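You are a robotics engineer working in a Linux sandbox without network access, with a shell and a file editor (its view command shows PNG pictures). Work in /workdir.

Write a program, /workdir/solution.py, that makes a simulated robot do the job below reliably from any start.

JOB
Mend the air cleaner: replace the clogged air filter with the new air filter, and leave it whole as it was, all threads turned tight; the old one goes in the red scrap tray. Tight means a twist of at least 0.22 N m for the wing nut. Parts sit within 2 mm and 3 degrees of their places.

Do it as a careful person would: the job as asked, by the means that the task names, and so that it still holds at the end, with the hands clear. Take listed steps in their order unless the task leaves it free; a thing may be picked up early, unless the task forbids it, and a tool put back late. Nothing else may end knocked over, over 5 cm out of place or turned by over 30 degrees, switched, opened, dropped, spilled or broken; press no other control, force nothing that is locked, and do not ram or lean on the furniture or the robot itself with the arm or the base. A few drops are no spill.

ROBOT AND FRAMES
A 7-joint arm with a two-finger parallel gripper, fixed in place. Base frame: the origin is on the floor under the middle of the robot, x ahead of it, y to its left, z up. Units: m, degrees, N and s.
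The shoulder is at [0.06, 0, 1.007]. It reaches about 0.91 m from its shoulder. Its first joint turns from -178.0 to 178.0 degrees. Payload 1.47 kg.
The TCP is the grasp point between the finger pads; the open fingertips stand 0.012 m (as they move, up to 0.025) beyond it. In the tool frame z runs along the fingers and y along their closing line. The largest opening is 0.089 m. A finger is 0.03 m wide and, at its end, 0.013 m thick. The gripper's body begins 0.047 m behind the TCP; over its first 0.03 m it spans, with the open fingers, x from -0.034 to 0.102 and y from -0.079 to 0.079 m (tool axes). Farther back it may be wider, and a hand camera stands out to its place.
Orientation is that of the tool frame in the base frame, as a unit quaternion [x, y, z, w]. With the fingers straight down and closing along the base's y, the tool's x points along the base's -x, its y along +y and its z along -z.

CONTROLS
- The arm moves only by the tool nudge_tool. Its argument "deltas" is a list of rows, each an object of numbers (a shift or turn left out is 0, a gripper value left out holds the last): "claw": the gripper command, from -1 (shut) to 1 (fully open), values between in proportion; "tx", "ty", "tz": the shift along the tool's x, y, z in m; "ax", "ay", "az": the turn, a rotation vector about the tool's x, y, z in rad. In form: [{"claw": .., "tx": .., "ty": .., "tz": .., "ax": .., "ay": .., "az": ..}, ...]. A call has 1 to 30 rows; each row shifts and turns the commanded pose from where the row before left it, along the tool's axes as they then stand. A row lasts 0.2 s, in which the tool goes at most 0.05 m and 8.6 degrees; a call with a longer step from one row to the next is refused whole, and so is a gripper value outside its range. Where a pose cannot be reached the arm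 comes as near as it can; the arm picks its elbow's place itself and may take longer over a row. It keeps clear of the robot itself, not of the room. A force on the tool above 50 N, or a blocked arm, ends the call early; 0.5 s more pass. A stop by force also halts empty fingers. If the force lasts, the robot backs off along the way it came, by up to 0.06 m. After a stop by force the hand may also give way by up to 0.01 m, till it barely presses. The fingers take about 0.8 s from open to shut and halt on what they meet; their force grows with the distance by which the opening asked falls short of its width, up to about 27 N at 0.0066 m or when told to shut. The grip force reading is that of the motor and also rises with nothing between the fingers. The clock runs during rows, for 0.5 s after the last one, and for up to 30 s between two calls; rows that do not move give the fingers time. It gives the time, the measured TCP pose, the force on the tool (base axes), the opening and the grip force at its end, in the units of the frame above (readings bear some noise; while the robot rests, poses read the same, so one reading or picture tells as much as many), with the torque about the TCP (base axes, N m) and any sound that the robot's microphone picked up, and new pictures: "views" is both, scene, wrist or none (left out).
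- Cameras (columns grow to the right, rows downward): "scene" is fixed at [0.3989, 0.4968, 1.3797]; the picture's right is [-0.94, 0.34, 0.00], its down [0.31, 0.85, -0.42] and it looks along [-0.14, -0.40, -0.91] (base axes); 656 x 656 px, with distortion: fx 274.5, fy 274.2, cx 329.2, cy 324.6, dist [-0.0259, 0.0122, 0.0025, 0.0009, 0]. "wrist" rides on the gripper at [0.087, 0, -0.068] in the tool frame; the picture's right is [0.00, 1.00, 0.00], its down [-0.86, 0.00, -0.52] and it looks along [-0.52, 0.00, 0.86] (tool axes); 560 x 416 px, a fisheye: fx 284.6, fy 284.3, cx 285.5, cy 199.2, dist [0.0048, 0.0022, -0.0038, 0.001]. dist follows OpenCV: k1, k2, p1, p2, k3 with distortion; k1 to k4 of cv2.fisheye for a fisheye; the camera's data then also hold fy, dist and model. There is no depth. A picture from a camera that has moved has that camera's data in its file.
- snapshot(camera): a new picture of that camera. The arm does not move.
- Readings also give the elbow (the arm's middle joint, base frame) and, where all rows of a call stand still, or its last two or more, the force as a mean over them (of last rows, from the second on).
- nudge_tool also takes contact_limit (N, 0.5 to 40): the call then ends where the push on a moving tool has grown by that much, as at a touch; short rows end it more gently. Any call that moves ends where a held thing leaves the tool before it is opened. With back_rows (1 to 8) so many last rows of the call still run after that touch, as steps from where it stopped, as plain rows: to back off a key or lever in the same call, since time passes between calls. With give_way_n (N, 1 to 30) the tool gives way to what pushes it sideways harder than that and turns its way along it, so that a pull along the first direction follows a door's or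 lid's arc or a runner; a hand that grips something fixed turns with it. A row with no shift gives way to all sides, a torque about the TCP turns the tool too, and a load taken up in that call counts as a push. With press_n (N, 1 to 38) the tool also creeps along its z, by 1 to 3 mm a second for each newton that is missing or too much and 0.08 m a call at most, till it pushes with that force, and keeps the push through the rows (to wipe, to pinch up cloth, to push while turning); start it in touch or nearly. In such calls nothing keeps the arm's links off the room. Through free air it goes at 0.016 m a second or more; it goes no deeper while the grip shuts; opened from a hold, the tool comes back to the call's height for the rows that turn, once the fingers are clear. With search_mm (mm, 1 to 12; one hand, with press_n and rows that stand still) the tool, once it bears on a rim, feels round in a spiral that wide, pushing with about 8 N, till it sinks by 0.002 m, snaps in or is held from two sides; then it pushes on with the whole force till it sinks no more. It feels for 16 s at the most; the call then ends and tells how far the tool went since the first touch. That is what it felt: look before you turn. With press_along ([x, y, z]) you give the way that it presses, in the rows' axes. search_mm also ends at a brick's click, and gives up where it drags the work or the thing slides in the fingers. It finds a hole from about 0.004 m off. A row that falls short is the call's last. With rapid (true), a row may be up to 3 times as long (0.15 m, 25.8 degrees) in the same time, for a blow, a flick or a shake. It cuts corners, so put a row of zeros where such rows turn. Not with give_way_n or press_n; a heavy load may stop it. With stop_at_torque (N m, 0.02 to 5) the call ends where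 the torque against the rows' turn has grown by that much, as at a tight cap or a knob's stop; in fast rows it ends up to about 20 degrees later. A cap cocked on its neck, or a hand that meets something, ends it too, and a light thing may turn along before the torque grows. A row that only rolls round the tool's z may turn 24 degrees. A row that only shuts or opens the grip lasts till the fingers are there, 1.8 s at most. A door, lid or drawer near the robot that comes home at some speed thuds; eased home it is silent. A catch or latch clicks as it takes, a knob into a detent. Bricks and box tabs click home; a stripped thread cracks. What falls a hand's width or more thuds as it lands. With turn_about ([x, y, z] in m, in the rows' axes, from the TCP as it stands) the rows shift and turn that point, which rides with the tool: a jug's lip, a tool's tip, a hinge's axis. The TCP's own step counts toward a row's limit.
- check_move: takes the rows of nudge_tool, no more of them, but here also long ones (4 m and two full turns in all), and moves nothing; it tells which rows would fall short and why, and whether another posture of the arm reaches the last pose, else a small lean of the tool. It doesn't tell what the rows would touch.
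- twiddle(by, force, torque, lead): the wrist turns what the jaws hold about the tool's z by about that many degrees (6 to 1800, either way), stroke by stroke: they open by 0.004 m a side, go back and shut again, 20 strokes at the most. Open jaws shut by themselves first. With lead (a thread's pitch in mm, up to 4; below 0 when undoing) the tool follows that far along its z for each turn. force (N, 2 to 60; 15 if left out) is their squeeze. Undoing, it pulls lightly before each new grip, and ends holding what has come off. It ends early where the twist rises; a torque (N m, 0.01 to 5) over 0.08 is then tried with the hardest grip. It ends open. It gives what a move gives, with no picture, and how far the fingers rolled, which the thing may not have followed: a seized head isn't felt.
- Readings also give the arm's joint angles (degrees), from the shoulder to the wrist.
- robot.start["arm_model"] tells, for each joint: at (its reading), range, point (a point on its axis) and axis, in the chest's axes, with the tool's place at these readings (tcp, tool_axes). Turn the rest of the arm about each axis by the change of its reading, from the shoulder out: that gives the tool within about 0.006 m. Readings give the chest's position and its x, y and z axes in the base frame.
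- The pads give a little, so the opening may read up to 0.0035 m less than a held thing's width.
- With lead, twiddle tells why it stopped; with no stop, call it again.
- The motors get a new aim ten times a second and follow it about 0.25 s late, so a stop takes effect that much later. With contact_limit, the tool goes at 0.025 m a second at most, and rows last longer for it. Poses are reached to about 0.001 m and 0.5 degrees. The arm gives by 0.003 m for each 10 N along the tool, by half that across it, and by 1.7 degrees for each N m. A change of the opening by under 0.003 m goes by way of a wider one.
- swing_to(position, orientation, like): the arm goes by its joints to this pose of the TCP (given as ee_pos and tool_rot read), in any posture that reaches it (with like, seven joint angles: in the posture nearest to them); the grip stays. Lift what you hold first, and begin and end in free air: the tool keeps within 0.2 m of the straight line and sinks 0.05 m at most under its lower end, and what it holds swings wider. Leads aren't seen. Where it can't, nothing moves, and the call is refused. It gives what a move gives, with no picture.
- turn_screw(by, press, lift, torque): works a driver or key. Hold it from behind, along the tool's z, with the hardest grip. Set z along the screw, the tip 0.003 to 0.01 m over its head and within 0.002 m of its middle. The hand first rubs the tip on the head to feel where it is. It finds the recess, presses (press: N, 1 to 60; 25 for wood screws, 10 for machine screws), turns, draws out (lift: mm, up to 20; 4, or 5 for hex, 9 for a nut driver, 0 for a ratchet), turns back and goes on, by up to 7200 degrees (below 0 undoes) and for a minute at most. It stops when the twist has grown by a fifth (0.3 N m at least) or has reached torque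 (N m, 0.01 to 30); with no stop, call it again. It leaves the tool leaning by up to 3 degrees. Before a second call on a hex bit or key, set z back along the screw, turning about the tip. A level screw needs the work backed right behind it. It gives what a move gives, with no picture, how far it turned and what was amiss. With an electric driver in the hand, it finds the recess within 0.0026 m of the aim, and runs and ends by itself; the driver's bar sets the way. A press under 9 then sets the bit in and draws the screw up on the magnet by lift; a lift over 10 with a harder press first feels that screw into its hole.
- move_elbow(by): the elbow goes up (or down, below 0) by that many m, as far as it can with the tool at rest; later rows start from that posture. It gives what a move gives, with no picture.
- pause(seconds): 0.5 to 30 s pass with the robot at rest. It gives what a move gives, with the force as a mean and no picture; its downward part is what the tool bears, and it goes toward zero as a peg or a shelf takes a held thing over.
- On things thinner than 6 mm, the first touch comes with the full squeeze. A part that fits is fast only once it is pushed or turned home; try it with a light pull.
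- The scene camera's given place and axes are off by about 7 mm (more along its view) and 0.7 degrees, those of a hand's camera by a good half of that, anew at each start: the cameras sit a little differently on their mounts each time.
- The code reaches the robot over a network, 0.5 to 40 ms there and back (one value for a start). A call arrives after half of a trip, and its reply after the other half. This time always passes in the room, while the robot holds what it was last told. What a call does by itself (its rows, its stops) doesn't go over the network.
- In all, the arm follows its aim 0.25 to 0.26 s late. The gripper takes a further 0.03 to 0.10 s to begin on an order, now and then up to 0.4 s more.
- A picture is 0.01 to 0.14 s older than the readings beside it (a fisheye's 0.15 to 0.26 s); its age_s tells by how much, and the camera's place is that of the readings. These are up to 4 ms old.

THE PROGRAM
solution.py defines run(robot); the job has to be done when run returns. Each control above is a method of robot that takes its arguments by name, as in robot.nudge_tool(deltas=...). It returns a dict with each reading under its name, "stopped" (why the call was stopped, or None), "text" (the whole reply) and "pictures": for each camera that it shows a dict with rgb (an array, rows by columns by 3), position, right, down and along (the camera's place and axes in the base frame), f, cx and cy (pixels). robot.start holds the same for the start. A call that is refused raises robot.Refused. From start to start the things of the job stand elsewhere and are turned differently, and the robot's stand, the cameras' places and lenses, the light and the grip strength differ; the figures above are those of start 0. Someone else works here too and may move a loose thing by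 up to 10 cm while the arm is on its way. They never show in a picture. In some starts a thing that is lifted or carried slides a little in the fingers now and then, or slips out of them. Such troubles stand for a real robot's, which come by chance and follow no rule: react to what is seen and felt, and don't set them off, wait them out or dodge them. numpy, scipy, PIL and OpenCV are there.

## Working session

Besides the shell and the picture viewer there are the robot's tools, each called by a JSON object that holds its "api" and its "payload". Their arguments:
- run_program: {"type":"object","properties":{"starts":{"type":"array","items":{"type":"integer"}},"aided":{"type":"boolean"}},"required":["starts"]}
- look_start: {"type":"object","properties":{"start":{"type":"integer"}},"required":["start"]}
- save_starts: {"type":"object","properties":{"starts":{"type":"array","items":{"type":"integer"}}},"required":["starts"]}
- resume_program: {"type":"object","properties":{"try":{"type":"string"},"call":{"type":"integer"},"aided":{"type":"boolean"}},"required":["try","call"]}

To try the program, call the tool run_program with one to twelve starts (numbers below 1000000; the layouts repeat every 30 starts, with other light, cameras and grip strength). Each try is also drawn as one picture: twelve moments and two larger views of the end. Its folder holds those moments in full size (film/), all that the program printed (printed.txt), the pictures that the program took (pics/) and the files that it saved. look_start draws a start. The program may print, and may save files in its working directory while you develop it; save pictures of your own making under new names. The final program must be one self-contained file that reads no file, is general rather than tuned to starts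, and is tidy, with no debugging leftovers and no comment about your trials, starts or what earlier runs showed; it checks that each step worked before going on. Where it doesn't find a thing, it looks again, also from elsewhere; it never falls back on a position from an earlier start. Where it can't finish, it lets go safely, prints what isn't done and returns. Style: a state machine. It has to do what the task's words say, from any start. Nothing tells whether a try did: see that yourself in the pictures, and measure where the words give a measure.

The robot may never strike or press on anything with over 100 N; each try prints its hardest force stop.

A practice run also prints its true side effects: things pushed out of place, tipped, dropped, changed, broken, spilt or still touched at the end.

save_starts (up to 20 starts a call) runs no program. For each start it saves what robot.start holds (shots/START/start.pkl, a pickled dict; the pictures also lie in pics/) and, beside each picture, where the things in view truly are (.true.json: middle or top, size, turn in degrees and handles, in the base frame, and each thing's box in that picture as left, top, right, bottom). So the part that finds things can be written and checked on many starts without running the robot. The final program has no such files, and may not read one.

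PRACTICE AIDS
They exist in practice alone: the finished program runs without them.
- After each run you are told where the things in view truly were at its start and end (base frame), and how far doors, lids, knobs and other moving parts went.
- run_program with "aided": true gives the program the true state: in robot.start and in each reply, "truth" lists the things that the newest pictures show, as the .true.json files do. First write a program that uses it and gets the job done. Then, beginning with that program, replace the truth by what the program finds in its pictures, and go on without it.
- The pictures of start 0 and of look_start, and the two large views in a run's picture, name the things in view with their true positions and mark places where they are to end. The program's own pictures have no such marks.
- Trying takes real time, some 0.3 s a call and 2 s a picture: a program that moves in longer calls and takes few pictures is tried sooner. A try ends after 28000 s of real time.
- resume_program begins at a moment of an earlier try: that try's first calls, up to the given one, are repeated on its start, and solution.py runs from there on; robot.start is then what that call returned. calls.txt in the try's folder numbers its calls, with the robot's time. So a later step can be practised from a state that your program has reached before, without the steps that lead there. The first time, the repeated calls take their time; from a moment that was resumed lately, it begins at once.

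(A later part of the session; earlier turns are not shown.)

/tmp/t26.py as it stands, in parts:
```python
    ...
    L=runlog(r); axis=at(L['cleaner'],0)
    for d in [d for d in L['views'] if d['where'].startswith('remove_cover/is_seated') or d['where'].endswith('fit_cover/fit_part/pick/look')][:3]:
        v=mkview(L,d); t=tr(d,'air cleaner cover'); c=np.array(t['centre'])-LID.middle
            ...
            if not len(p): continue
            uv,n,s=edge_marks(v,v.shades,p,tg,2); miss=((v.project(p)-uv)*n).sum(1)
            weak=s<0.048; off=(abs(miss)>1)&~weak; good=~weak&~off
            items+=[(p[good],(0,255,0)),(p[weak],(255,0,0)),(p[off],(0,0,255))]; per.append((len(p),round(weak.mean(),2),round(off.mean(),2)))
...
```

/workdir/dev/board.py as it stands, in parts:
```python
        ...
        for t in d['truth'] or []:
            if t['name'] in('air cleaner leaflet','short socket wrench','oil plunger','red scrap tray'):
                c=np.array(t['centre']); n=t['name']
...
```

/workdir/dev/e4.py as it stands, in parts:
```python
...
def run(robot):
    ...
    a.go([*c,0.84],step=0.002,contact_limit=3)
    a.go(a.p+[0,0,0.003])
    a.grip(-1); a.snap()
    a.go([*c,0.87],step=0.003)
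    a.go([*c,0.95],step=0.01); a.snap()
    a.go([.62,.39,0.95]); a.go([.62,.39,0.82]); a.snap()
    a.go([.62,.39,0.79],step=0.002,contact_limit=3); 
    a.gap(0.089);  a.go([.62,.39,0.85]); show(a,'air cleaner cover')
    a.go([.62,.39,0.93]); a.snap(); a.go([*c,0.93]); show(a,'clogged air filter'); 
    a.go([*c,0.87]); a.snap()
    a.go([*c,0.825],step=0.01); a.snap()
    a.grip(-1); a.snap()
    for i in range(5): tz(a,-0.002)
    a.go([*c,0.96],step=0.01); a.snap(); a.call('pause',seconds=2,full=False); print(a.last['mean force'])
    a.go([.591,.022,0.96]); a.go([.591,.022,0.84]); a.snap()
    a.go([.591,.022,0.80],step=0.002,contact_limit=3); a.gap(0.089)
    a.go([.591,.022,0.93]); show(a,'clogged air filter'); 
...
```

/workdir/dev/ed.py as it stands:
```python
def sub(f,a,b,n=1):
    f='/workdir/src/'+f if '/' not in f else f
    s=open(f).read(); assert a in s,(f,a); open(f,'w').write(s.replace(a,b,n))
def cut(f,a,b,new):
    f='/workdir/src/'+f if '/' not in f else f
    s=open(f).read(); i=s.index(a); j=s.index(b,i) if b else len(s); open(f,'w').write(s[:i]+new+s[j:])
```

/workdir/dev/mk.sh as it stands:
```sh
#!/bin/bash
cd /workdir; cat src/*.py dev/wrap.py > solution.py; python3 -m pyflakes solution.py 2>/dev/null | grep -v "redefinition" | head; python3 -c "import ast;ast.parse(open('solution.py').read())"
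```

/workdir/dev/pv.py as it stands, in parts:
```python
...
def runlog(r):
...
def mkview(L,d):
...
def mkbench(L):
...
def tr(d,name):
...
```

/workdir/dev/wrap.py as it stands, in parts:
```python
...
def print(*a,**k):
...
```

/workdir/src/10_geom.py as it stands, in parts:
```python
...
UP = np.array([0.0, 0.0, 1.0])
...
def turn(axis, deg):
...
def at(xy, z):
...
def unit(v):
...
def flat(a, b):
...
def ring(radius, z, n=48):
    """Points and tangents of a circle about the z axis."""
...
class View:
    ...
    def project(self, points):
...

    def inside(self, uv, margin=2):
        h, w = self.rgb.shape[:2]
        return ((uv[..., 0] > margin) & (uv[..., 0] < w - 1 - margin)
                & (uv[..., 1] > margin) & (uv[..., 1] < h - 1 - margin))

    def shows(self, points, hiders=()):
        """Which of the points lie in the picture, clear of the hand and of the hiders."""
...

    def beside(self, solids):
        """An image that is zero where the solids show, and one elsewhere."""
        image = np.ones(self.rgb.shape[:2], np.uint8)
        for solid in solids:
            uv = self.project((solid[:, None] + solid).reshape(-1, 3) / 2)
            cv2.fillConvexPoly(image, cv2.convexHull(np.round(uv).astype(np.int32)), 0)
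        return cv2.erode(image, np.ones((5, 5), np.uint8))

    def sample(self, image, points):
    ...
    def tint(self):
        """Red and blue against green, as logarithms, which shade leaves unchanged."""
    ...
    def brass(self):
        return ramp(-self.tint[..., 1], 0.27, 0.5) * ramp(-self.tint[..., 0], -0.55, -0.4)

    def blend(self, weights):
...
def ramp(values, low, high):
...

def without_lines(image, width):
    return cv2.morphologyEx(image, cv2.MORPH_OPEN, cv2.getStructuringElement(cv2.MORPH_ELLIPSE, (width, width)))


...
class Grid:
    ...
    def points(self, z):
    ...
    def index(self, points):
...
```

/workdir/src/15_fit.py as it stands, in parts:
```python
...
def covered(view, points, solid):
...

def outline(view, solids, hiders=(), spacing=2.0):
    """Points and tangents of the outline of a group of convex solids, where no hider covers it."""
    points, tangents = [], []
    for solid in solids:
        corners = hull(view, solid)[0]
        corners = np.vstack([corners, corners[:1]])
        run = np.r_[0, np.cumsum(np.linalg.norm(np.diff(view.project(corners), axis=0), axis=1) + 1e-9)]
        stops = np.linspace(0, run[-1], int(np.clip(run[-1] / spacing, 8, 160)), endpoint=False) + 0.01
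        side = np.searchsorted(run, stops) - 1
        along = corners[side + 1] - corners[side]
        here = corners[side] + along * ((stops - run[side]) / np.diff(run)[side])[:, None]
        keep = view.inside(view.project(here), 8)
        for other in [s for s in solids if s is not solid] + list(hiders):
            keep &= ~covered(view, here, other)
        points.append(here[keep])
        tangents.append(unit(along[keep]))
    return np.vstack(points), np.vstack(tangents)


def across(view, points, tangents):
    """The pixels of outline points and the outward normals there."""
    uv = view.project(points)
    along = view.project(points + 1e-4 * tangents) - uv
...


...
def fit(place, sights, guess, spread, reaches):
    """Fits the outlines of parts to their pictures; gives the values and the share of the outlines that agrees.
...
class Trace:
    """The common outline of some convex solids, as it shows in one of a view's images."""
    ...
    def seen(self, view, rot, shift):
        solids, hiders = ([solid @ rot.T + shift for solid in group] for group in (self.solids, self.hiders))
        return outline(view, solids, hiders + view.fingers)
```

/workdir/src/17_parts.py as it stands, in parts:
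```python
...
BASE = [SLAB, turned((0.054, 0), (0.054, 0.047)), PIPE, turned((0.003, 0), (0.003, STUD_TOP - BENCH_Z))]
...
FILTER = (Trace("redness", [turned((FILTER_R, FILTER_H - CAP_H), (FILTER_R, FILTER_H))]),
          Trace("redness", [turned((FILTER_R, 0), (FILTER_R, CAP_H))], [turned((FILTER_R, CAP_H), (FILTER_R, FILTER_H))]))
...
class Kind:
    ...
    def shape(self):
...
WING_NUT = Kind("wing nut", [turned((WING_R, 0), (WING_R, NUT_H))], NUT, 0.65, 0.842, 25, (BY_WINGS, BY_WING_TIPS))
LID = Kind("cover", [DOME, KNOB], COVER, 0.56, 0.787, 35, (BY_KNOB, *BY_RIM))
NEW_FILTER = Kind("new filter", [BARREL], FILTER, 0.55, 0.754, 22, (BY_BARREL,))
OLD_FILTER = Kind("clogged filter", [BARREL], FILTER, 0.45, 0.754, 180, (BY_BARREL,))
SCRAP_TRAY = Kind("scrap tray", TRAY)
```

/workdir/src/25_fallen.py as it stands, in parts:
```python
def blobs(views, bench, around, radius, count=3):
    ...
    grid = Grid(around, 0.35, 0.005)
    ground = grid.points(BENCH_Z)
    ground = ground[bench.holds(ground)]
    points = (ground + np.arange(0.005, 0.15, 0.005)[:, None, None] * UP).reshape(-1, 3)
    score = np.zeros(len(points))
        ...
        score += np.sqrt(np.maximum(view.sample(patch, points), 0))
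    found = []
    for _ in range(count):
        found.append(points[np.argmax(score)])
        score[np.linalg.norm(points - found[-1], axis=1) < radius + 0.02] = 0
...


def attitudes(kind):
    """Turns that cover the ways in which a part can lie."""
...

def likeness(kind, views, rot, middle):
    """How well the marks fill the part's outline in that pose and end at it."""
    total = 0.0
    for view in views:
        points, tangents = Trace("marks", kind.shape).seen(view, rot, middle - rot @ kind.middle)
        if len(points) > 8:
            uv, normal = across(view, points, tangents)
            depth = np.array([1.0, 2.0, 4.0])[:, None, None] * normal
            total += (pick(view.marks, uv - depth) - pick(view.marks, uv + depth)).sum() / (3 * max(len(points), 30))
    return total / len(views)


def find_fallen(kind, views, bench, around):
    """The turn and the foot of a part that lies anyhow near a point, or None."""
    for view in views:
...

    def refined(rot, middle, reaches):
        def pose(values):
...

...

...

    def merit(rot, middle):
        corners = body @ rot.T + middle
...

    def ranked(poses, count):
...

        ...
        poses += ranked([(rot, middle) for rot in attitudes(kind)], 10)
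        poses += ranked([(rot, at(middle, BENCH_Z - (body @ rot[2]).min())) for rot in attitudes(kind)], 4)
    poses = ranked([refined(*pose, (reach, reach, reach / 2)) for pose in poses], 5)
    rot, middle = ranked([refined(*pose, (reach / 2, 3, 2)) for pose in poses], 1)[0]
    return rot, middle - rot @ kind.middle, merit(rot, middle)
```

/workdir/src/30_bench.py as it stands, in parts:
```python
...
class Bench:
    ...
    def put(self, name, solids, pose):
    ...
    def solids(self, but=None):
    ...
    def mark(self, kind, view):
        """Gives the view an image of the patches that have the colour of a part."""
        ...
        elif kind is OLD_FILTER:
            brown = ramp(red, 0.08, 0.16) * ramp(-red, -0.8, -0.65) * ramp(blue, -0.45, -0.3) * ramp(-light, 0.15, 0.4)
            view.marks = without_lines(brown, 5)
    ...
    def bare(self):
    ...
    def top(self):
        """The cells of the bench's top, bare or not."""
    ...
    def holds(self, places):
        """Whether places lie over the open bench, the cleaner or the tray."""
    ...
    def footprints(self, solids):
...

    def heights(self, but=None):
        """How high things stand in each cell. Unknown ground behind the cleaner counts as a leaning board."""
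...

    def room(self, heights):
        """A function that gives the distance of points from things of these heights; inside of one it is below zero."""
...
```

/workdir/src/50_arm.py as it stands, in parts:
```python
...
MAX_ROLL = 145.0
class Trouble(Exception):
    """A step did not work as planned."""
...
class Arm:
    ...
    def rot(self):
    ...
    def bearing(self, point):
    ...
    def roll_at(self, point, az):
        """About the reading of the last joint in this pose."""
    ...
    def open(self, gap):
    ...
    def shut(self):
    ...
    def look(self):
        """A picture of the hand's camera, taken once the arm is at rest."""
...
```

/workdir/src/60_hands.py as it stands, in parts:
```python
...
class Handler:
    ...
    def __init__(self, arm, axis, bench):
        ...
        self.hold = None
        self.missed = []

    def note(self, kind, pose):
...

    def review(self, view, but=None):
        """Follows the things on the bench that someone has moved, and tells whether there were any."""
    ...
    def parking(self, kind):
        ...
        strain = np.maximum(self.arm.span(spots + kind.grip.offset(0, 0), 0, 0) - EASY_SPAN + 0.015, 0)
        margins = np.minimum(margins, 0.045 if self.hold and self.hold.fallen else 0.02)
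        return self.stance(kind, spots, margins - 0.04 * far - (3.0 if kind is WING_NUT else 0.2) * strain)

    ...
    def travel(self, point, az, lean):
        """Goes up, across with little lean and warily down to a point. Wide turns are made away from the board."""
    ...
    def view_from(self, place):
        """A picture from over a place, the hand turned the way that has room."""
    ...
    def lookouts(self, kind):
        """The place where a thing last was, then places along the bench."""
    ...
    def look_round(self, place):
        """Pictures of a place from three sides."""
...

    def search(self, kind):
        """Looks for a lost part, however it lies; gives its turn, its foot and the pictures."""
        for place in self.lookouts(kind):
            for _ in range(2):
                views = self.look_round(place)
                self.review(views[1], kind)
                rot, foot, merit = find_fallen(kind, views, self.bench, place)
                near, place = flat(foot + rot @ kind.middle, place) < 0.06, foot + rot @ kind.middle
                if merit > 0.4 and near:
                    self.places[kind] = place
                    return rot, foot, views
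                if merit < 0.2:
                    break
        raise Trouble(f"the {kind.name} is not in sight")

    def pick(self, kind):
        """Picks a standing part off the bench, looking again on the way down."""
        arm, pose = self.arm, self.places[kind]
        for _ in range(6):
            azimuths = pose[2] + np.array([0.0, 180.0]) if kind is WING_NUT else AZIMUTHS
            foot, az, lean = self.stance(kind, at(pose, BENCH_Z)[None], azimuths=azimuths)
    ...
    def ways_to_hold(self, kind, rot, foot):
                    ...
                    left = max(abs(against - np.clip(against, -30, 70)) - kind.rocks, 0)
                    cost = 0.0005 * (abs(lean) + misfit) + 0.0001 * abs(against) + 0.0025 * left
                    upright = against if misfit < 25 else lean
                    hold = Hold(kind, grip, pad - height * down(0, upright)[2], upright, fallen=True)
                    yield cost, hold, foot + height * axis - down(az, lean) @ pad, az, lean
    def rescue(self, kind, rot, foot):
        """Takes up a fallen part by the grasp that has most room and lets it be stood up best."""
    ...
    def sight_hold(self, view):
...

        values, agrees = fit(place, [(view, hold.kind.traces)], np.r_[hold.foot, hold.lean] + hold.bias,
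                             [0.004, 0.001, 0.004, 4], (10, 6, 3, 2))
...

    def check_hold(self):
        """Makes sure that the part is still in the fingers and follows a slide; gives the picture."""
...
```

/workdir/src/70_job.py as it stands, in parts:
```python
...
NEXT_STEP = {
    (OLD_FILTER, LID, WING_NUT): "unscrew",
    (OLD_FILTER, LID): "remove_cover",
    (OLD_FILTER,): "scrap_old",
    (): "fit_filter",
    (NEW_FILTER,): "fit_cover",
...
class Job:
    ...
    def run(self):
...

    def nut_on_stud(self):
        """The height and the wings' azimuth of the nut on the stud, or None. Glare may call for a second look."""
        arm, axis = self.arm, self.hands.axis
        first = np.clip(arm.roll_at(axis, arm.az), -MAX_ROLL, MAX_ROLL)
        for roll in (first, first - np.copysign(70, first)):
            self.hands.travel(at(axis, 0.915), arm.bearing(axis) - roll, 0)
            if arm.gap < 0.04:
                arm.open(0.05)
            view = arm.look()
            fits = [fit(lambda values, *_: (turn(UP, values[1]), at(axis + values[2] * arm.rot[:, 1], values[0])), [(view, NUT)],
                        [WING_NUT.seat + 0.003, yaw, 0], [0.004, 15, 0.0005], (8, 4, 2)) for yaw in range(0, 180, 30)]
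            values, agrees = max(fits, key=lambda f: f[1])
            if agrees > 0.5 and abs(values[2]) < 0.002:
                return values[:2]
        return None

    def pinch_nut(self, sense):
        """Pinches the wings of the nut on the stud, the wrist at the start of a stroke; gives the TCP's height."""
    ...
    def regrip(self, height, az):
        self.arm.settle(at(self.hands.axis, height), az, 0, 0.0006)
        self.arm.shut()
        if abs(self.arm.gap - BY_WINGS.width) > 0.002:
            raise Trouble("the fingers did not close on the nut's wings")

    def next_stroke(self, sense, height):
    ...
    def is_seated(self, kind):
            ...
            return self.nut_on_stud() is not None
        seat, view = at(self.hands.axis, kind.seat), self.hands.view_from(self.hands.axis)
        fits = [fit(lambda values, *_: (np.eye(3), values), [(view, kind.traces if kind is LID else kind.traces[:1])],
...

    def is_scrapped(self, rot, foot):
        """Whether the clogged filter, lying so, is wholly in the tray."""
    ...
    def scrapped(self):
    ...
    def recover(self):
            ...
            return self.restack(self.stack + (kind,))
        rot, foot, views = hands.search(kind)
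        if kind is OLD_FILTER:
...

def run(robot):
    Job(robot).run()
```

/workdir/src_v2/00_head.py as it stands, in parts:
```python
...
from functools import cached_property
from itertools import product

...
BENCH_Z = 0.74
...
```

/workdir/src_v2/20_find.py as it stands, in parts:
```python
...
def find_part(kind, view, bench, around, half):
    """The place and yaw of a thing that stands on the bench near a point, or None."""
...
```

View /tmp/m.png

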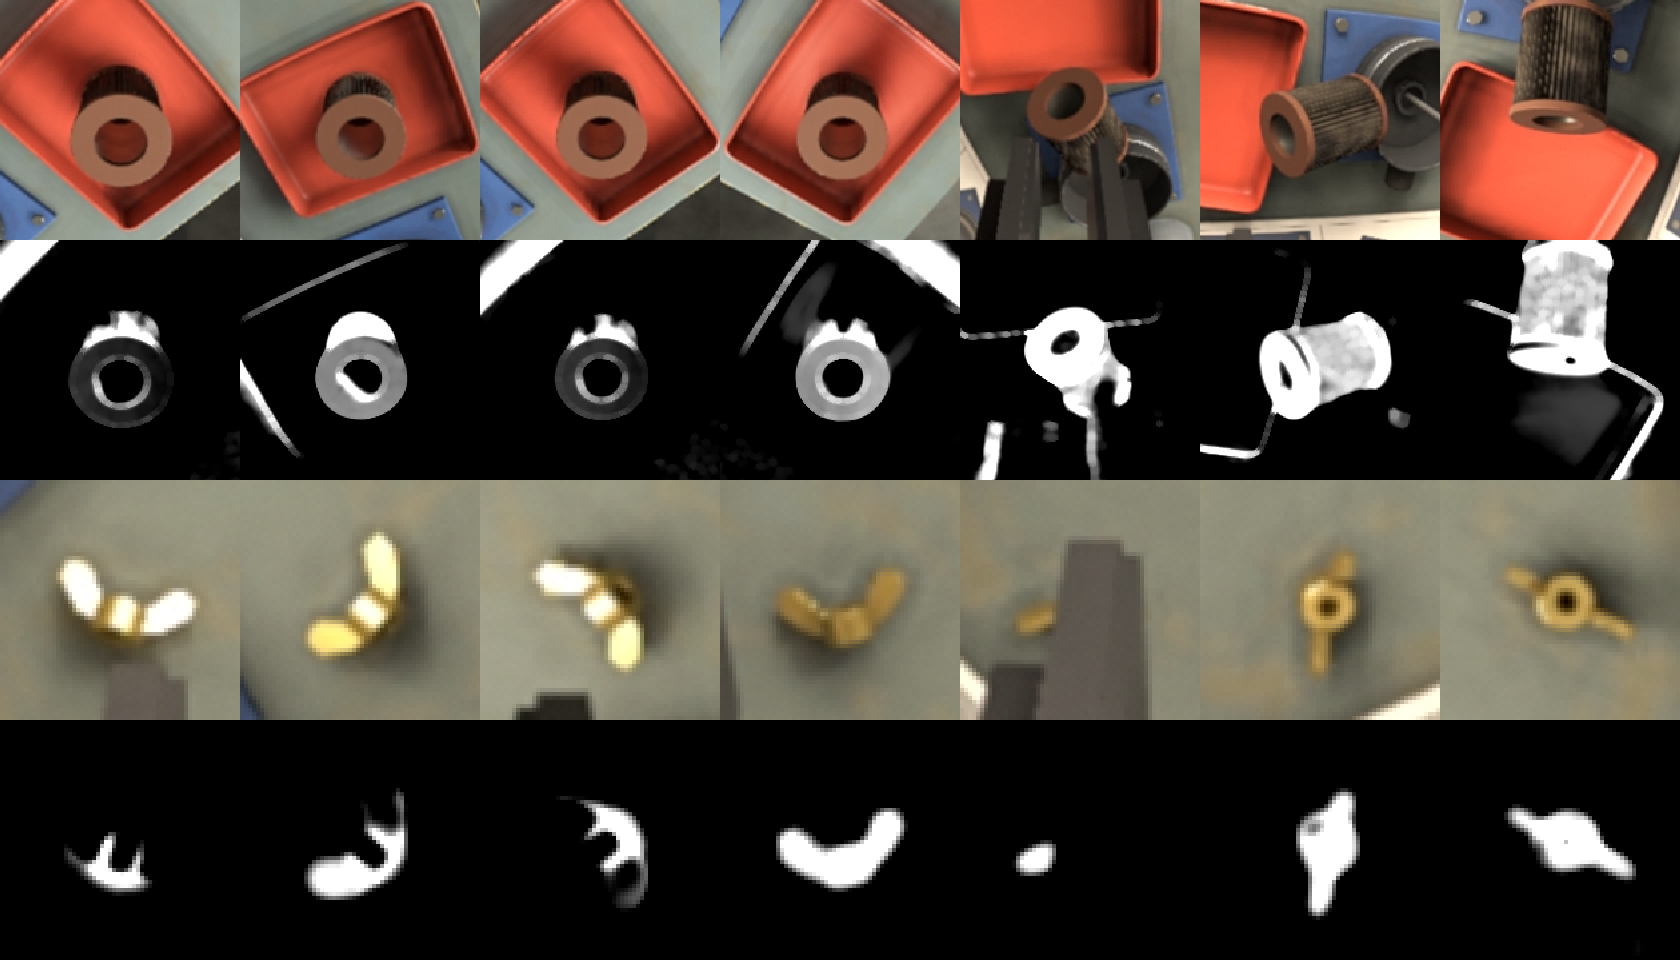

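```bash
cd /workdir; cat > /tmp/t31.py <<'E'
exec(open('/workdir/dev/pv.py').read())
out=[]
for r in sys.argv[1:]:
    r=r[5:]; L=runlog(r); b=mkbench(L); b.put('cleaner',BASE,L['cleaner'])
    for d in L['views']:
        if d['where']=='scrap_old':
            v=mkview(L,d); t=tr(d,'clogged air filter'); c=np.array(t['centre']); T=b.tint(v)
            cap=np.median(v.sample(T,ring(.022,0)[0]+c+[0,0,.035]),0)
            tray=np.array(tr(d,'red scrap tray')['centre']); fl=v.sample(T,at(tray,.744)+ring(.048,0)[0]); 
            b.mark(OLD_FILTER,v)
            print(r[-2:],'cap',cap.round(2),'tray min red',np.percentile(fl[:,0],30).round(2),'like',round(likeness(OLD_FILTER,[v],np.eye(3),c),2))
E
python3 /tmp/t31.py runs/022_* runs/023_*
```

```text
60 cap [ 0.43 -0.18 -0.3 ] tray min red 0.74 like 0.61
61 cap [ 0.43 -0.17 -0.31] tray min red 0.81 like 0.65
62 cap [ 0.39 -0.14 -0.3 ] tray min red 0.62 like 0.5
63 cap [ 0.43 -0.17 -0.4 ] tray min red 0.71 like 0.84
64 cap [ 0.4  -0.15 -0.29] tray min red 0.67 like 0.61
65 cap [ 0.44 -0.18 -0.4 ] tray min red 0.73 like 0.85
66 cap [ 0.43 -0.18 -0.37] tray min red 0.69 like 0.76
67 cap [ 0.43 -0.18 -0.39] tray min red 0.73 like 0.79
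68 cap [ 0.41 -0.17 -0.33] tray min red 0.73 like 0.66
69 cap [ 0.42 -0.17 -0.37] tray min red 0.73 like 0.78
70 cap [ 0.43 -0.19 -0.36] tray min red 0.69 like 0.77
71 cap [ 0.43 -0.17 -0.32] tray min red 0.75 like 0.69
72 cap [ 0.41 -0.17 -0.18] tray min red 0.85 like 0.17
75 cap [ 0.41 -0.16 -0.42] tray min red 0.74 like 0.68
76 cap [ 0.41 -0.16 -0.41] tray min red 0.67 like 0.91
77 cap [ 0.4  -0.16 -0.44] tray min red 0.73 like 0.85
78 cap [ 0.41 -0.16 -0.44] tray min red 0.83 like 0.73
79 cap [ 0.42 -0.18 -0.33] tray min red 0.77 like 0.59
80 cap [ 0.42 -0.17 -0.38] tray min red 0.66 like 0.78
81 cap [ 0.43 -0.17 -0.37] tray min red 0.9 like 0.58
82 cap [ 0.44 -0.18 -0.37] tray min red 0.78 like 0.78
83 cap [ 0.45 -0.18 -0.47] tray min red 0.76 like 0.87
```

```bash
cd /workdir; sed -i "s#d\['where'\].endswith('fit_cover/fit_part/pick/look')#d['where'].endswith('fit_cover/fit_part/pick')#; s#v.shades,p,tg,2#v.shades,p,tg,3#; s#abs(miss)>1)#abs(miss)>1.7)#" /tmp/t26.py; python3 /tmp/t26.py 023_start80 | sed 's/np.float64//g'
```

```text
023_start80 133 [2.5 0.4 4. ] 0.59 [(160, (0.04), (0.36)), (160, (0.29), (0.15)), (83, (0.25), (0.17)), (16, (0.0), (0.81))]
023_start80 234 [0.4 0.3 1.8] 0.69 [(160, (0.28), (0.11)), (153, (0.14), (0.31)), (69, (0.09), (0.0)), (13, (0.0), (0.0))]
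023_start80 236 [ 0.1 -0.2  2.6] 0.68 [(160, (0.31), (0.05)), (160, (0.2), (0.26)), (95, (0.35), (0.05)), (18, (0.0), (0.0))]
```

View /tmp/m.png

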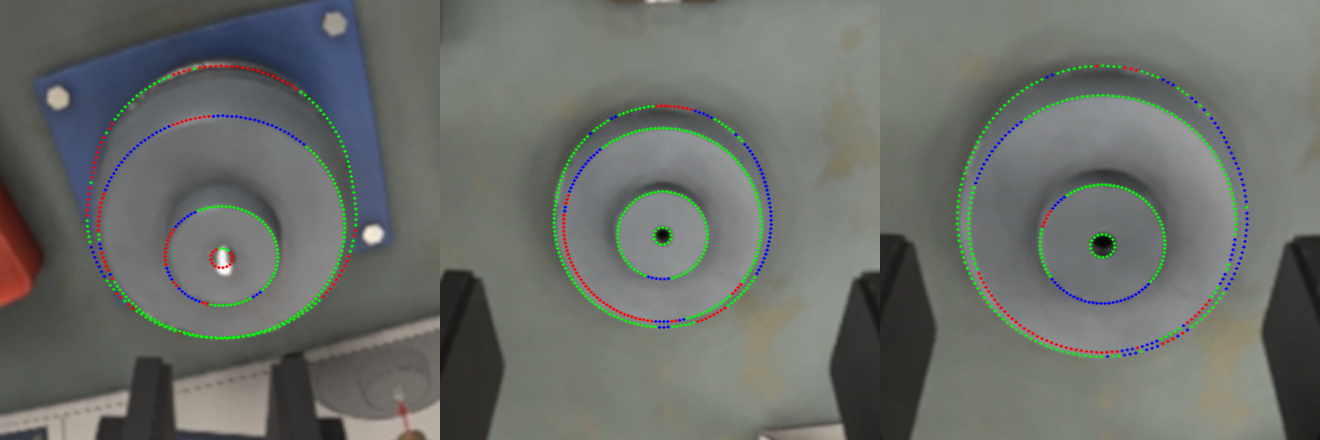

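```bash
cd /workdir; cat > /tmp/e.py <<'E'
exec(open('/workdir/dev/ed.py').read())
cut('70_job.py','    def nut_on_stud(self):','    def pinch_nut','''    def nut_on_stud(self):
        """The height and the wings' azimuth of the nut on the stud, or None. Glare may call for a second look."""
        arm, axis = self.arm, self.hands.axis
        first = np.clip(arm.roll_at(axis, arm.az), -MAX_ROLL, MAX_ROLL)
        for roll in (first, first - np.copysign(70, first)):
            self.hands.travel(at(axis, 0.915), arm.bearing(axis) - roll, 0)
            if arm.gap < 0.04:
                arm.open(0.05)
            seen = find_on_axis(WING_NUT, arm.look(), axis)
            if seen is not None:
                return seen
        return None

''')
cut('70_job.py','        seat, view = at(self.hands.axis, kind.seat)','    def is_scrapped','''        seen = find_on_axis(kind, self.hands.view_from(self.hands.axis), self.hands.axis)
        return seen is not None and abs(seen[0] - kind.seat) < 0.0035

''')
s=open('/workdir/src/20_find.py').read()
open('/workdir/src/20_find.py','w').write(s+'''

def find_on_axis(kind, view, axis):
    """The height and the yaw at which a part shows on the cleaner's axis, or None."""
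    def place(values, *_):
        return turn(UP, values[1]), at(axis + values[2] * view.axes[:, 0], values[0])

    starts = product([0.003], range(0, 180, 30)) if kind is WING_NUT else product((0, 0.008, 0.018), [0])
    traces = kind.traces[:1] if kind.traces is FILTER else kind.traces
    fits = [fit(place, [(view, traces)], [kind.seat + up, yaw, 0], [0.004, 15, 0.0005], (8, 4, 2)) for up, yaw in starts]
    values, agrees = max(fits, key=lambda f: f[1])
    return values[:2] if agrees > 0.5 and abs(values[2]) < 0.002 else None
''')
cut('60_hands.py','        values, agrees = fit(place, [(view, hold.kind.traces)]','    def check_hold','''        for slide in (0, 0.01, 0.02):
            guess = np.r_[hold.foot - slide * arm.rot[2], hold.lean] + hold.bias
            values, agrees = fit(place, [(view, hold.kind.traces)], guess, [0.004, 0.001, 0.004, 4], (10, 6, 3, 2))
            if agrees > hold.kind.least:
                return values
        return None

''')
sub('10_geom.py','''        return ramp(-self.tint[..., 1], 0.27, 0.5) * ramp(-self.tint[..., 0], -0.55, -0.4)
''','''        """Yellow metal, with the small patches of glare on it."""
        yellow = ramp(-self.tint[..., 1], 0.27, 0.5) * ramp(-self.tint[..., 0], -0.55, -0.4)
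        glare = ramp(self.rgb[..., 1], 190, 225)
        glare -= cv2.dilate(without_lines(glare, 15), disc(9))
        return np.maximum(yellow, glare * cv2.dilate(yellow, disc(25)))
''')
sub('10_geom.py','''def without_lines(image, width):
    return cv2.morphologyEx(image, cv2.MORPH_OPEN, cv2.getStructuringElement(cv2.MORPH_ELLIPSE, (width, width)))
''','''def disc(width):
    return cv2.getStructuringElement(cv2.MORPH_ELLIPSE, (width, width))


def without_lines(image, width):
    return cv2.morphologyEx(image, cv2.MORPH_OPEN, disc(width))
''')
sub('30_bench.py','ramp(blue, -0.45, -0.3) * ramp(-light, 0.15, 0.4)','ramp(blue, -0.45, -0.3) * ramp(0.6 * red - light, 0.22, 0.45)')
sub('25_fallen.py','''    ground = ground[bench.holds(ground)]
''','''    ground = ground[bench.holds(ground) & (pick(np.float32(bench.strangers()), bench.grid.index(ground)) < 0.5)]
''')
sub('25_fallen.py','''    found = []
    for _ in range(count):
        found.append(points[np.argmax(score)])''','''    score /= 1 + (np.linalg.norm((points - around)[:, :2], axis=1) / 0.3) ** 2
    found = []
    for _ in range(count):
        found.append(points[np.argmax(score)])''')
cut('30_bench.py','    def heights(self, but=None):','    def room','''    def unknown(self):
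        return ndimage.binary_opening((self.unlike > 0) & ~self.bare(), iterations=2)

    def strangers(self):
        """The cells around things on the bench that belong to other work."""
        return ndimage.binary_dilation(self.unknown() & self.top() & (self.grid.x < -0.3), iterations=5)

    def heights(self, but=None):
        """How high things stand in each cell. Unknown ground behind the cleaner counts as a leaning board."""
        behind = ndimage.distance_transform_edt(self.unknown() & (self.grid.y > 0.07)) * self.CELL
        board = np.minimum(behind * self.BOARD_SLOPE, self.BOARD_H)
        return np.maximum.reduce([board, self.strangers() * self.STRANGER_H, self.footprints(self.solids(but))])

''')
E
python3 /tmp/e.py; cat > /tmp/t32.py <<'E'
exec(open('/workdir/dev/pv.py').read())
K={'wing nut':WING_NUT,'cover':LID,'new filter':NEW_FILTER,'clogged filter':OLD_FILTER}
N={'wing nut':'wing nut','cover':'air cleaner cover','new filter':'new air filter','clogged filter':'clogged air filter'}
for r in sys.argv[1:]:
    r=r[5:]; L=runlog(r); ds=[d for d in L['views'] if 'drop' in d]
    for k in range(0,len(ds),3):
        name,around,things=ds[k]['drop']; kind=K[name]
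        t=next((tr(d,N[name]) for d in ds[k:k+3][::-1] if tr(d,N[name])),None)
        if not t or flat(t['centre'],around)>0.2: continue
        b=mkbench(L); b.things={ {x.name:x for x in (WING_NUT,LID,NEW_FILTER,OLD_FILTER,SCRAP_TRAY)}.get(n,n):s for n,s in things.items()}
        t0=time.time(); rot,foot,q=find_fallen(kind,[mkview(L,d) for d in ds[k:k+3]],b,around); c=foot+rot@kind.middle
        print(r[-2:],ds[k+2]['call'],name[:5],'off',round(flat(t['centre'],around)*1e3),'err',np.round((c-t['centre'])*1e3),'tilt',round(np.degrees(np.arccos(rot[2,2]))),t['tilt'],'q',round(q,2),flush=True)
E
time python3 /tmp/t32.py runs/023_start7[234] runs/022_start{61,68,71} runs/023_start80
```

```text
72 182 clogg off 4 err [-0. -1. -0.] tilt 3 0 q 0.75
73 167 clogg off 82 err [ 1. -2.  2.] tilt 67 67 q 0.57
73 173 clogg off 2 err [ 1. -1.  3.] tilt 65 67 q 0.57
73 202 clogg off 35 err [ 0. -0. -1.] tilt 92 90 q 0.84
73 278 wing  off 32 err [-0.  0.  2.] tilt 120 123 q 0.8
73 290 wing  off 42 err [-0. -0.  2.] tilt 118 123 q 0.81
73 296 wing  off 6 err [-0. -0.  2.] tilt 118 123 q 0.8
73 308 wing  off 125 err [-0. -1.  2.] tilt 119 123 q 0.76
73 314 wing  off 5 err [ 0. -0.  4.] tilt 117 123 q 0.79
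73 320 wing  off 148 err [ 6. -6. 16.] tilt 130 123 q 0.2
73 343 wing  off 32 err [1. 0. 5.] tilt 115 123 q 0.79
73 355 wing  off 42 err [-0. -0.  2.] tilt 119 123 q 0.8
73 361 wing  off 6 err [ 0. -0.  4.] tilt 117 123 q 0.79
73 373 wing  off 3 err [-0. -0.  2.] tilt 119 123 q 0.8
73 379 wing  off 125 err [ 0. -1.  2.] tilt 116 123 q 0.79
73 385 wing  off 6 err [ 0. -0.  3.] tilt 118 123 q 0.78
73 414 wing  off 10 err [ 1. -1.  5.] tilt 92 90 q 0.81
73 443 wing  off 7 err [ 0. -1.  3.] tilt 86 90 q 0.83
73 471 wing  off 10 err [ 0. -1.  4.] tilt 88 90 q 0.8
73 502 wing  off 9 err [-0. -1.  3.] tilt 93 90 q 0.82
73 530 wing  off 12 err [ 0. -1.  3.] tilt 85 90 q 0.8
73 549 wing  off 12 err [-0. -1.  3.] tilt 89 90 q 0.55
73 578 wing  off 9 err [ 0. -1.  4.] tilt 85 90 q 0.8
73 596 wing  off 21 err [1. 0. 3.] tilt 5 0 q 0.46
73 608 wing  off 86 err [-0. -1.  1.] tilt 4 0 q 0.5
73 614 wing  off 1 err [ 0. -1.  4.] tilt 12 0 q 0.41
73 626 wing  off 2 err [1. 0. 5.] tilt 5 0 q 0.44
73 632 wing  off 170 err [ 0. -2.  1.] tilt 1 0 q 0.56
73 638 wing  off 2 err [1. 0. 4.] tilt 6 0 q 0.44
73 644 wing  off 136 err [ 175. -126.    2.] tilt 11 0 q 0.06
73 667 wing  off 21 err [ 0. -1.  8.] tilt 34 0 q 0.45
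73 679 wing  off 86 err [ 0. -0.  2.] tilt 4 0 q 0.64
73 685 wing  off 1 err [2. 0. 7.] tilt 152 0 q 0.45
73 697 wing  off 5 err [-0. -1.  7.] tilt 35 0 q 0.45
73 703 wing  off 170 err [ 0. -2.  0.] tilt 2 0 q 0.57
73 709 wing  off 2 err [-1. -1.  5.] tilt 35 0 q 0.46
73 715 wing  off 136 err [-0. -1.  7.] tilt 32 0 q 0.34
73 738 wing  off 21 err [ 1. -0.  4.] tilt 6 0 q 0.63
73 763 wing  off 3 err [1. 0. 5.] tilt 6 0 q 0.46
73 769 wing  off 84 err [ 0. -0.  3.] tilt 5 0 q 0.48
73 789 wing  off 1 err [1. 0. 5.] tilt 6 0 q 0.43
73 795 wing  off 171 err [-0. -2.  0.] tilt 1 0 q 0.52
73 801 wing  off 2 err [-0. -0.  3.] tilt 5 0 q 0.45
73 807 wing  off 133 err [ 163. -134.    1.] tilt 72 0 q 0.1
Still running in the background as job /tmp/bash_jobs.1000/e7042b859d1c (pid 2477).
```

```bash
cd /workdir; kill -- -$(cat /tmp/bash_jobs.1000/e7042b859d1c/pid); tail -n +45 /tmp/bash_jobs.1000/e7042b859d1c/stdout; cat > /tmp/e.py <<'E'
exec(open('/workdir/dev/ed.py').read())
cut('25_fallen.py','def likeness','def find_fallen','''def likeness(kind, views, rot, middle):
    """How well the marks fill the part's outline in that pose and end at it. One of several views may be blocked."""
    total = shown = 0.0
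    for view in views:
        points, tangents = Trace("marks", kind.shape).seen(view, rot, middle - rot @ kind.middle)
        if len(points) > 8:
            uv, normal = across(view, points, tangents)
            depth = np.array([1.0, 2.0, 4.0])[:, None, None] * normal
            total += (pick(view.marks, uv - depth) - pick(view.marks, uv + depth)).sum() / (3 * max(len(points), 30))
            shown += min(len(points) / 30, 1)
    return total / max(shown, 0.75 * len(views))


''')
cut('25_fallen.py','    def refined(rot, middle, reaches):','    def merit','''    def lowered(rot, middle):
        return rot, at(middle, BENCH_Z - (body @ rot[2]).min())

    def refined(rot, middle, reaches, on_bench=False):
        def pose(values):
            free = Rotation.from_rotvec(values[3:]).as_matrix() @ rot, values[:3]
            return lowered(*free) if on_bench else free

        def place(values, *_):
            turned_to, middle = pose(values)
            return turned_to, middle - turned_to @ kind.middle

        return pose(fit(place, sights, [*middle, 0, 0, 0], [0.01] * 3 + [0.4] * 3, reaches)[0])

''')
sub('25_fallen.py','ranked([(rot, at(middle, BENCH_Z - (body @ rot[2]).min())) for rot in attitudes(kind)], 4)','ranked([lowered(rot, middle) for rot in attitudes(kind)], 4)')
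sub('25_fallen.py','ranked([refined(*pose, (reach / 2, 3, 2)) for pose in poses], 1)[0]','ranked([refined(*pose, (reach / 2, 3, 2), on_bench) for pose in poses for on_bench in (False, True)], 1)[0]')
E
python3 /tmp/e.py; sed -i 's/^        if not t or flat/        if len(sys.argv)==2 and "ONLY" in __import__("os").environ and str(ds[k+2]["call"]) not in __import__("os").environ["ONLY"].split(): continue\n        if not t or flat/' /tmp/t32.py; ONLY="278 320 414 549 596 614 667 685 697 715" python3 -m cProfile -o /tmp/prof /tmp/t32.py runs/023_start73; python3 -c "
import pstats; pstats.Stats('/tmp/prof').sort_stats('tottime').print_stats(10)" | tail -16 | cut -c1-150
```

```text
74 193 clogg off 1 err [-1. -0. -2.] tilt 0 0 q 0.83
74 212 clogg off 32 err [-1. -1. -2.] tilt 0 0 q 0.86
74 239 clogg off 4 err [-1. -1. -1.] tilt 0 0 q 0.88
61 265 wing  off 4 err [0. 0. 1.] tilt 2 0 q 0.81
68 237 cover off 4 err [ 2. -2. -1.] tilt 4 0 q 0.75
73 278 wing  off 32 err [-0.  0.  1.] tilt 120 123 q 0.81
73 320 wing  off 148 err [ 6. -5. 14.] tilt 127 123 q 0.3
73 414 wing  off 10 err [-0. -2.  0.] tilt 102 90 q 0.84
73 549 wing  off 12 err [-1. -1.  1.] tilt 86 90 q 0.75
73 596 wing  off 21 err [-1. -1.  2.] tilt 31 0 q 0.65
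73 614 wing  off 1 err [ 5.  2. 10.] tilt 126 0 q 0.58
73 667 wing  off 21 err [-0. -0.  1.] tilt 14 0 q 0.63
73 685 wing  off 1 err [ 0. -0.  1.] tilt 7 0 q 0.62
73 697 wing  off 5 err [-1. -1.  2.] tilt 37 0 q 0.62
73 715 wing  off 136 err [-1. -1.  1.] tilt 13 0 q 0.49
   Ordered by: internal time
   List reduced from 2357 to 10 due to restriction <10>

   ncalls  tottime  percall  cumtime  percall filename:lineno(function)
   525330   27.112    0.000   72.317    0.000 <string>:241(covered)
   600300   20.915    0.000   31.955    0.000 <string>:233(hull)
   214773   14.388    0.000   14.578    0.000 <string>:93(project)
    24990   12.570    0.001  123.035    0.005 <string>:249(outline)
   600580    9.323    0.000    9.323    0.000 {convexHull}
  1282871    7.804    0.000    7.804    0.000 {method 'reduce' of 'numpy.ufunc' objects}
       20    4.086    0.204    4.086    0.204 {built-in method scipy.ndimage._nd_image.euclidean_feature_transform}
```

```bash
cd /workdir; cat > /tmp/e.py <<'E'
exec(open('/workdir/dev/ed.py').read())
cut('15_fit.py','        keep = view.inside(view.project(here), 8)','def across','''        keep = np.ones(len(here), bool)
        for other in solids:
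            keep &= other is solid or ~covered(view, here, other)
        points.append(here[keep])
        tangents.append(unit(along[keep]))
    points, tangents = np.vstack(points), np.vstack(tangents)
    keep = view.shows(points, hiders, 8)
    return points[keep], tangents[keep]


''') if 'def outline' in open('/workdir/src/15_fit.py').read() else print('elsewhere')
E
grep -n "def outline\|def covered\|def across" src/*.py; python3 /tmp/e.py; cat > /tmp/e.py <<'E'
exec(open('/workdir/dev/ed.py').read())
sub('15_fit.py','return outline(view, solids, hiders + view.fingers)','return outline(view, solids, hiders)')
cut('10_geom.py','    def inside(self, uv, margin=2):','    def beside','''    def shows(self, points, hiders=(), margin=2):
        """Which of the points lie in the picture, clear of the hand and of the hiders."""
        uv = self.project(points)
        seen = ((uv > margin) & (uv < np.array(self.rgb.shape[1::-1]) - 1 - margin)).all(-1)
        for solid in self.fingers + list(hiders):
            seen[seen] = ~covered(self, points[seen], solid)
        return seen

''')
sub('20_find.py','''def find_on_axis''','''def find_standing(kind, views, bench, around):
    """The place and yaw of a part that stands on the bench, if two of the views agree on it."""
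    poses = [find_part(kind, view, bench, around, 0.2) for view in views]
    return next((a for a, b in combinations([pose for pose in poses if pose is not None], 2) if flat(a, b) < 0.004), None)


def find_on_axis''')
sub('00_head.py','from itertools import product','from itertools import combinations, product')
cut('60_hands.py','    def search(self, kind):','    def pick','''    def search(self, kind):
        """Looks for a lost part, however it lies; gives its turn, its foot and whether it stands on the bench."""
        for place in self.lookouts(kind):
            for _ in range(2):
                views = self.look_round(place)
                self.review(views[1], kind)
                pose = find_standing(kind, views, self.bench, place)
                if pose is not None:
                    self.note(kind, pose)
                    return turn(UP, pose[2]), at(pose, BENCH_Z), True
                rot, foot, merit = find_fallen(kind, views, self.bench, place)
                near, place = flat(foot + rot @ kind.middle, place) < 0.06, foot + rot @ kind.middle
                if merit > 0.4 and near:
                    self.places[kind] = place
                    return rot, foot, False
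                if merit < 0.2:
                    break
        raise Trouble(f"the {kind.name} is not in sight")

''')
cut('70_job.py','        rot, foot, views = hands.search(kind)','def run(robot)','''        rot, foot, stands = hands.search(kind)
        if kind is OLD_FILTER and self.is_scrapped(rot, foot):
            return self.scrapped()
        if kind is not OLD_FILTER and stands and not hands.tried_near(foot):
            return NEXT_STEP[self.stack]
        hands.rescue(kind, rot, foot)
        (hands.scrap if kind is OLD_FILTER else hands.park)()
        return "recover"


''')
s=open('/workdir/src/60_hands.py').read().replace('self.missed','self.tried'); open('/workdir/src/60_hands.py','w').write(s)
sub('60_hands.py','''        self.tried = []
''','''        self.tried = []         # the hand's poses at the grasps that have not led on
''')
sub('60_hands.py','''    def review(self''','''    def tried_near(self, places):
        return sum(np.linalg.norm((places - point)[..., :2], axis=-1) < 0.035 for point, _ in self.tried)

    def review(self''')
sub('60_hands.py','''        margins = np.minimum(margins, 0.045 if self.hold and self.hold.fallen else 0.02)
''','''        margins = np.minimum(margins, 0.07 if self.hold and self.hold.fallen else 0.02) - 0.05 * self.tried_near(spots)
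''')
sub('60_hands.py','''                    cost = 0.0005 * (abs(lean) + misfit) + 0.0001 * abs(against) + 0.0025 * left
                    upright = against if misfit < 25 else lean
''','''                    cost = 0.0005 * (abs(lean) + misfit) + 0.0001 * abs(against) + (0.0025 * left if misfit < 25 else 0.04)
                    upright = against if misfit < 25 else lean
''')
sub('60_hands.py','''        arm.shut()
        self.hold = hold
''','''        arm.shut()
        self.hold = hold
        self.bench.things.pop(kind, None)
''')
E
python3 /tmp/e.py; grep -n "inside(" src/*.py dev/*.py | head; cat > /tmp/t33.py <<'E'
exec(open('/workdir/dev/pv.py').read())
K={'wing nut':WING_NUT,'cover':LID,'new filter':NEW_FILTER,'clogged filter':OLD_FILTER}
N={'wing nut':'wing nut','cover':'air cleaner cover','new filter':'new air filter','clogged filter':'clogged air filter'}
for r in sys.argv[1:]:
    r=r[5:]; L=runlog(r); ds=[d for d in L['views'] if 'drop' in d]; out=[]
    for k in range(0,len(ds),3):
        name,around,things=ds[k]['drop']; kind=K[name]
        t=next((tr(d,N[name]) for d in ds[k:k+3][::-1] if tr(d,N[name])),None)
        b=mkbench(L); b.things={ {x.name:x for x in (WING_NUT,LID,NEW_FILTER,OLD_FILTER,SCRAP_TRAY)}.get(n,n):s for n,s in things.items()}
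        p=find_standing(kind,[mkview(L,d) for d in ds[k:k+3]],b,around)
        out.append(f"{name[:3]}{t['tilt'] if t else '?'}:"+('-' if p is None else f"{flat(p,t['centre'])*1e3:.0f}"))
    print(r[-2:],*out,flush=True)
E
time python3 /tmp/t33.py runs/023_start7[234] runs/022_start{61,68,71} runs/023_start80
```

```text
src/15_fit.py:22:def covered(view, points, solid):
src/15_fit.py:30:def outline(view, solids, hiders=(), spacing=2.0):
src/15_fit.py:49:def across(view, points, tangents):
72 clo0:-
73 clo67:- clo67:- clo90:- win123:- win123:- win123:- win123:- win123:- win123:- win123:- win123:- win123:- win123:- win123:- win123:- win123:- win123:- win123:- win123:- win123:- win123:- win90:- win90:- win90:- win90:- win90:- win90:- win90:- win0:1 win0:- win0:1 win0:0 win0:- win0:0 win0:3 win0:0 win0:- win0:- win0:- win0:0 win0:- win0:1 win0:1 win0:- win0:1 win0:2 win0:1 win0:- win0:- win0:- win0:2 win0:1 win0:2 win0:- win0:- win0:1 win0:3 win0:0 win0:- win0:- win0:-
74 clo0:- clo0:- clo0:-
61 win0:0
68 cov0:1
71 win0:1 win123:- win90:- win90:- win0:1
80 cov0:- cov0:0
real	2m45.668s
user	2m41.613s
sys	0m1.007s
```

```bash
cd /workdir; cat > /tmp/t34.py <<'E'
exec(open('/workdir/dev/pv.py').read())
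r='023_start73'; L=runlog(r); ds=[d for d in L['views'] if 'drop' in d]
for k in range(0,len(ds),3):
    name,around,things=ds[k]['drop']
    if ds[k+2]['call'] not in (602,620,644,650,673,691,715,783): continue
    t=next((tr(d,'wing nut') for d in ds[k:k+3][::-1] if tr(d,'wing nut')),None)
    b=mkbench(L); b.things={ {x.name:x for x in (WING_NUT,LID,NEW_FILTER,OLD_FILTER,SCRAP_TRAY)}.get(n,n):s for n,s in things.items()}
    ps=[find_part(WING_NUT,mkview(L,d),b,around,.2) for d in ds[k:k+3]]
    print(ds[k+2]['call'],round(flat(around,t['centre']),2),[None if p is None else ((p[:2]-t['centre'][:2])*1e3).round(1).tolist() for p in ps])
E
python3 /tmp/t34.py
```

```text
602 0.25 [None, None, None]
620 0.28 [None, None, None]
644 0.14 [[-0.9, -1.1], None, None]
650 0.23 [None, None, [-1.8, 0.5]]
673 0.27 [None, None, None]
691 0.28 [None, None, None]
715 0.14 [None, None, [-0.7, -0.5]]
783 0.28 [None, None, None]
```

```bash
cd /workdir; cat > /tmp/e.py <<'E'
exec(open('/workdir/dev/ed.py').read())
sub('60_hands.py','''                if pose is not None:
                    self.note(kind, pose)
                    return turn''','''                if pose is not None and not self.tried_near(pose):
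                    self.note(kind, pose)
                    return turn''')
sub('70_job.py','if kind is not OLD_FILTER and stands and not hands.tried_near(foot):','if kind is not OLD_FILTER and stands:')
E
python3 /tmp/e.py; dev/mk.sh; cat > /tmp/t35.py <<'E'
exec(open('/workdir/dev/pv.py').read())
for r in sys.argv[1:]:
    r=r[5:]; L=runlog(r); axis=at(L['cleaner'],0); out=[]
    for d in L['views']:
        if 'is_seated' in d['where'] or 'nut_on_stud' in d['where']:
            v=mkview(L,d); res=[find_on_axis(k,v,axis) for k in (WING_NUT,LID,OLD_FILTER)]
            out.append(d['where'][:5]+':'+'/'.join('-' if x is None else f"{(x[0]-k.seat)*1e3:.1f}" for x,k in zip(res,(WING_NUT,LID,OLD_FILTER))))
    print(r[-2:],*out,flush=True)
E
python3 /tmp/t35.py runs/022_* runs/023_*
```

```text
60 unscr:0.1/1.1/- remov:-/1.5/- scrap:-/-/-0.4 tight:4.9/1.0/- inspe:-0.1/1.1/-
61 unscr:-0.4/0.6/- remov:-/1.4/- scrap:-/-/-0.1 tight:4.3/0.5/- inspe:-0.6/1.0/-
62 unscr:0.5/2.3/- remov:-/1.1/- scrap:-/-/-0.6 recov:-/-/0.6 scrap:-/-/0.5 tight:5.5/2.0/- inspe:-0.4/1.9/-
63 unscr:-0.9/0.5/- remov:-/2.0/- scrap:-/-/-0.3 tight:3.6/-0.3/- recov:3.8/-0.1/- tight:3.7/-0.1/- inspe:-0.5/0.2/-
64 unscr:-0.4/0.9/- remov:-/1.0/- scrap:-/-/-0.4 tight:5.5/2.0/- inspe:-0.3/2.0/-
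65 unscr:-0.1/1.1/- remov:-/1.5/- scrap:-/-/0.1 tight:4.7/0.7/- inspe:-0.7/1.7/-
66 unscr:0.0/1.4/- remov:-/1.9/- scrap:-/-/-0.5 tight:4.9/1.3/- inspe:-0.6/0.9/-
67 unscr:0.1/1.3/- remov:-/0.5/- scrap:-/-/-0.8 tight:4.6/-0.6/- inspe:-0.2/0.9/-
68 unscr:-1.5/0.3/- remov:-/0.7/- scrap:-/-/-0.1 tight:4.8/1.0/- inspe:-0.0/1.9/-
69 unscr:-0.1/1.7/- remov:-/1.5/- scrap:-/-/-0.3 tight:5.1/1.3/- inspe:-0.1/0.4/-
70 unscr:0.4/2.3/- remov:-/1.4/- scrap:-/-/-0.8 tight:4.9/2.6/- inspe:-0.4/1.3/-
71 unscr:-0.2/1.0/- remov:-/0.5/- scrap:-/-/-0.9 tight:5.1/2.2/- inspe:0.0/1.6/-
72 unscr:-0.2/1.3/- remov:-/0.6/- scrap:-/-/-0.3 tight:5.3/2.1/- inspe:0.1/2.0/-
73 unscr:0.1/1.2/- remov:-/0.6/- scrap:-/-/0.1
74 unscr:-0.1/0.9/- remov:-/1.2/- scrap:-/-/-0.3 tight:4.8/0.8/- inspe:-0.3/1.0/-
75 unscr:-0.3/1.2/- remov:-/-0.3/- scrap:-/-/0.1 tight:4.9/1.4/- inspe:-0.3/0.1/-
76 unscr:0.1/2.0/- remov:-/1.5/- scrap:-/-/-0.5 tight:5.0/1.2/- inspe:0.1/1.1/-
77 unscr:-0.1/1.5/- remov:-/-0.7/- scrap:-/-/-0.0 tight:4.9/0.7/- inspe:-0.2/0.7/-
78 unscr:0.5/2.2/- remov:-/0.7/- scrap:-/-/-0.2 tight:5.6/2.1/- inspe:-0.2/1.3/-
79 unscr:0.2/1.7/- remov:-/0.6/- scrap:-/-/-0.5 tight:5.4/2.7/- inspe:-0.4/1.8/-
80 unscr:0.2/2.2/- remov:-/1.3/- recov:-/1.6/- scrap:-/-/-0.3 tight:4.8/2.6/- inspe:-0.2/2.2/-
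81 unscr:-0.1/0.7/- remov:-/0.7/- scrap:-/-/-0.2 tight:5.6/2.8/- inspe:-0.2/1.6/-
82 unscr:-0.5/0.9/- remov:-/1.0/- scrap:-/-/-0.7 tight:5.1/2.0/- inspe:-0.1/1.6/-
83 unscr:0.0/1.3/- remov:-/0.9/- scrap:-/-/-0.3 tight:4.3/0.8/- inspe:0.1/1.1/-
```

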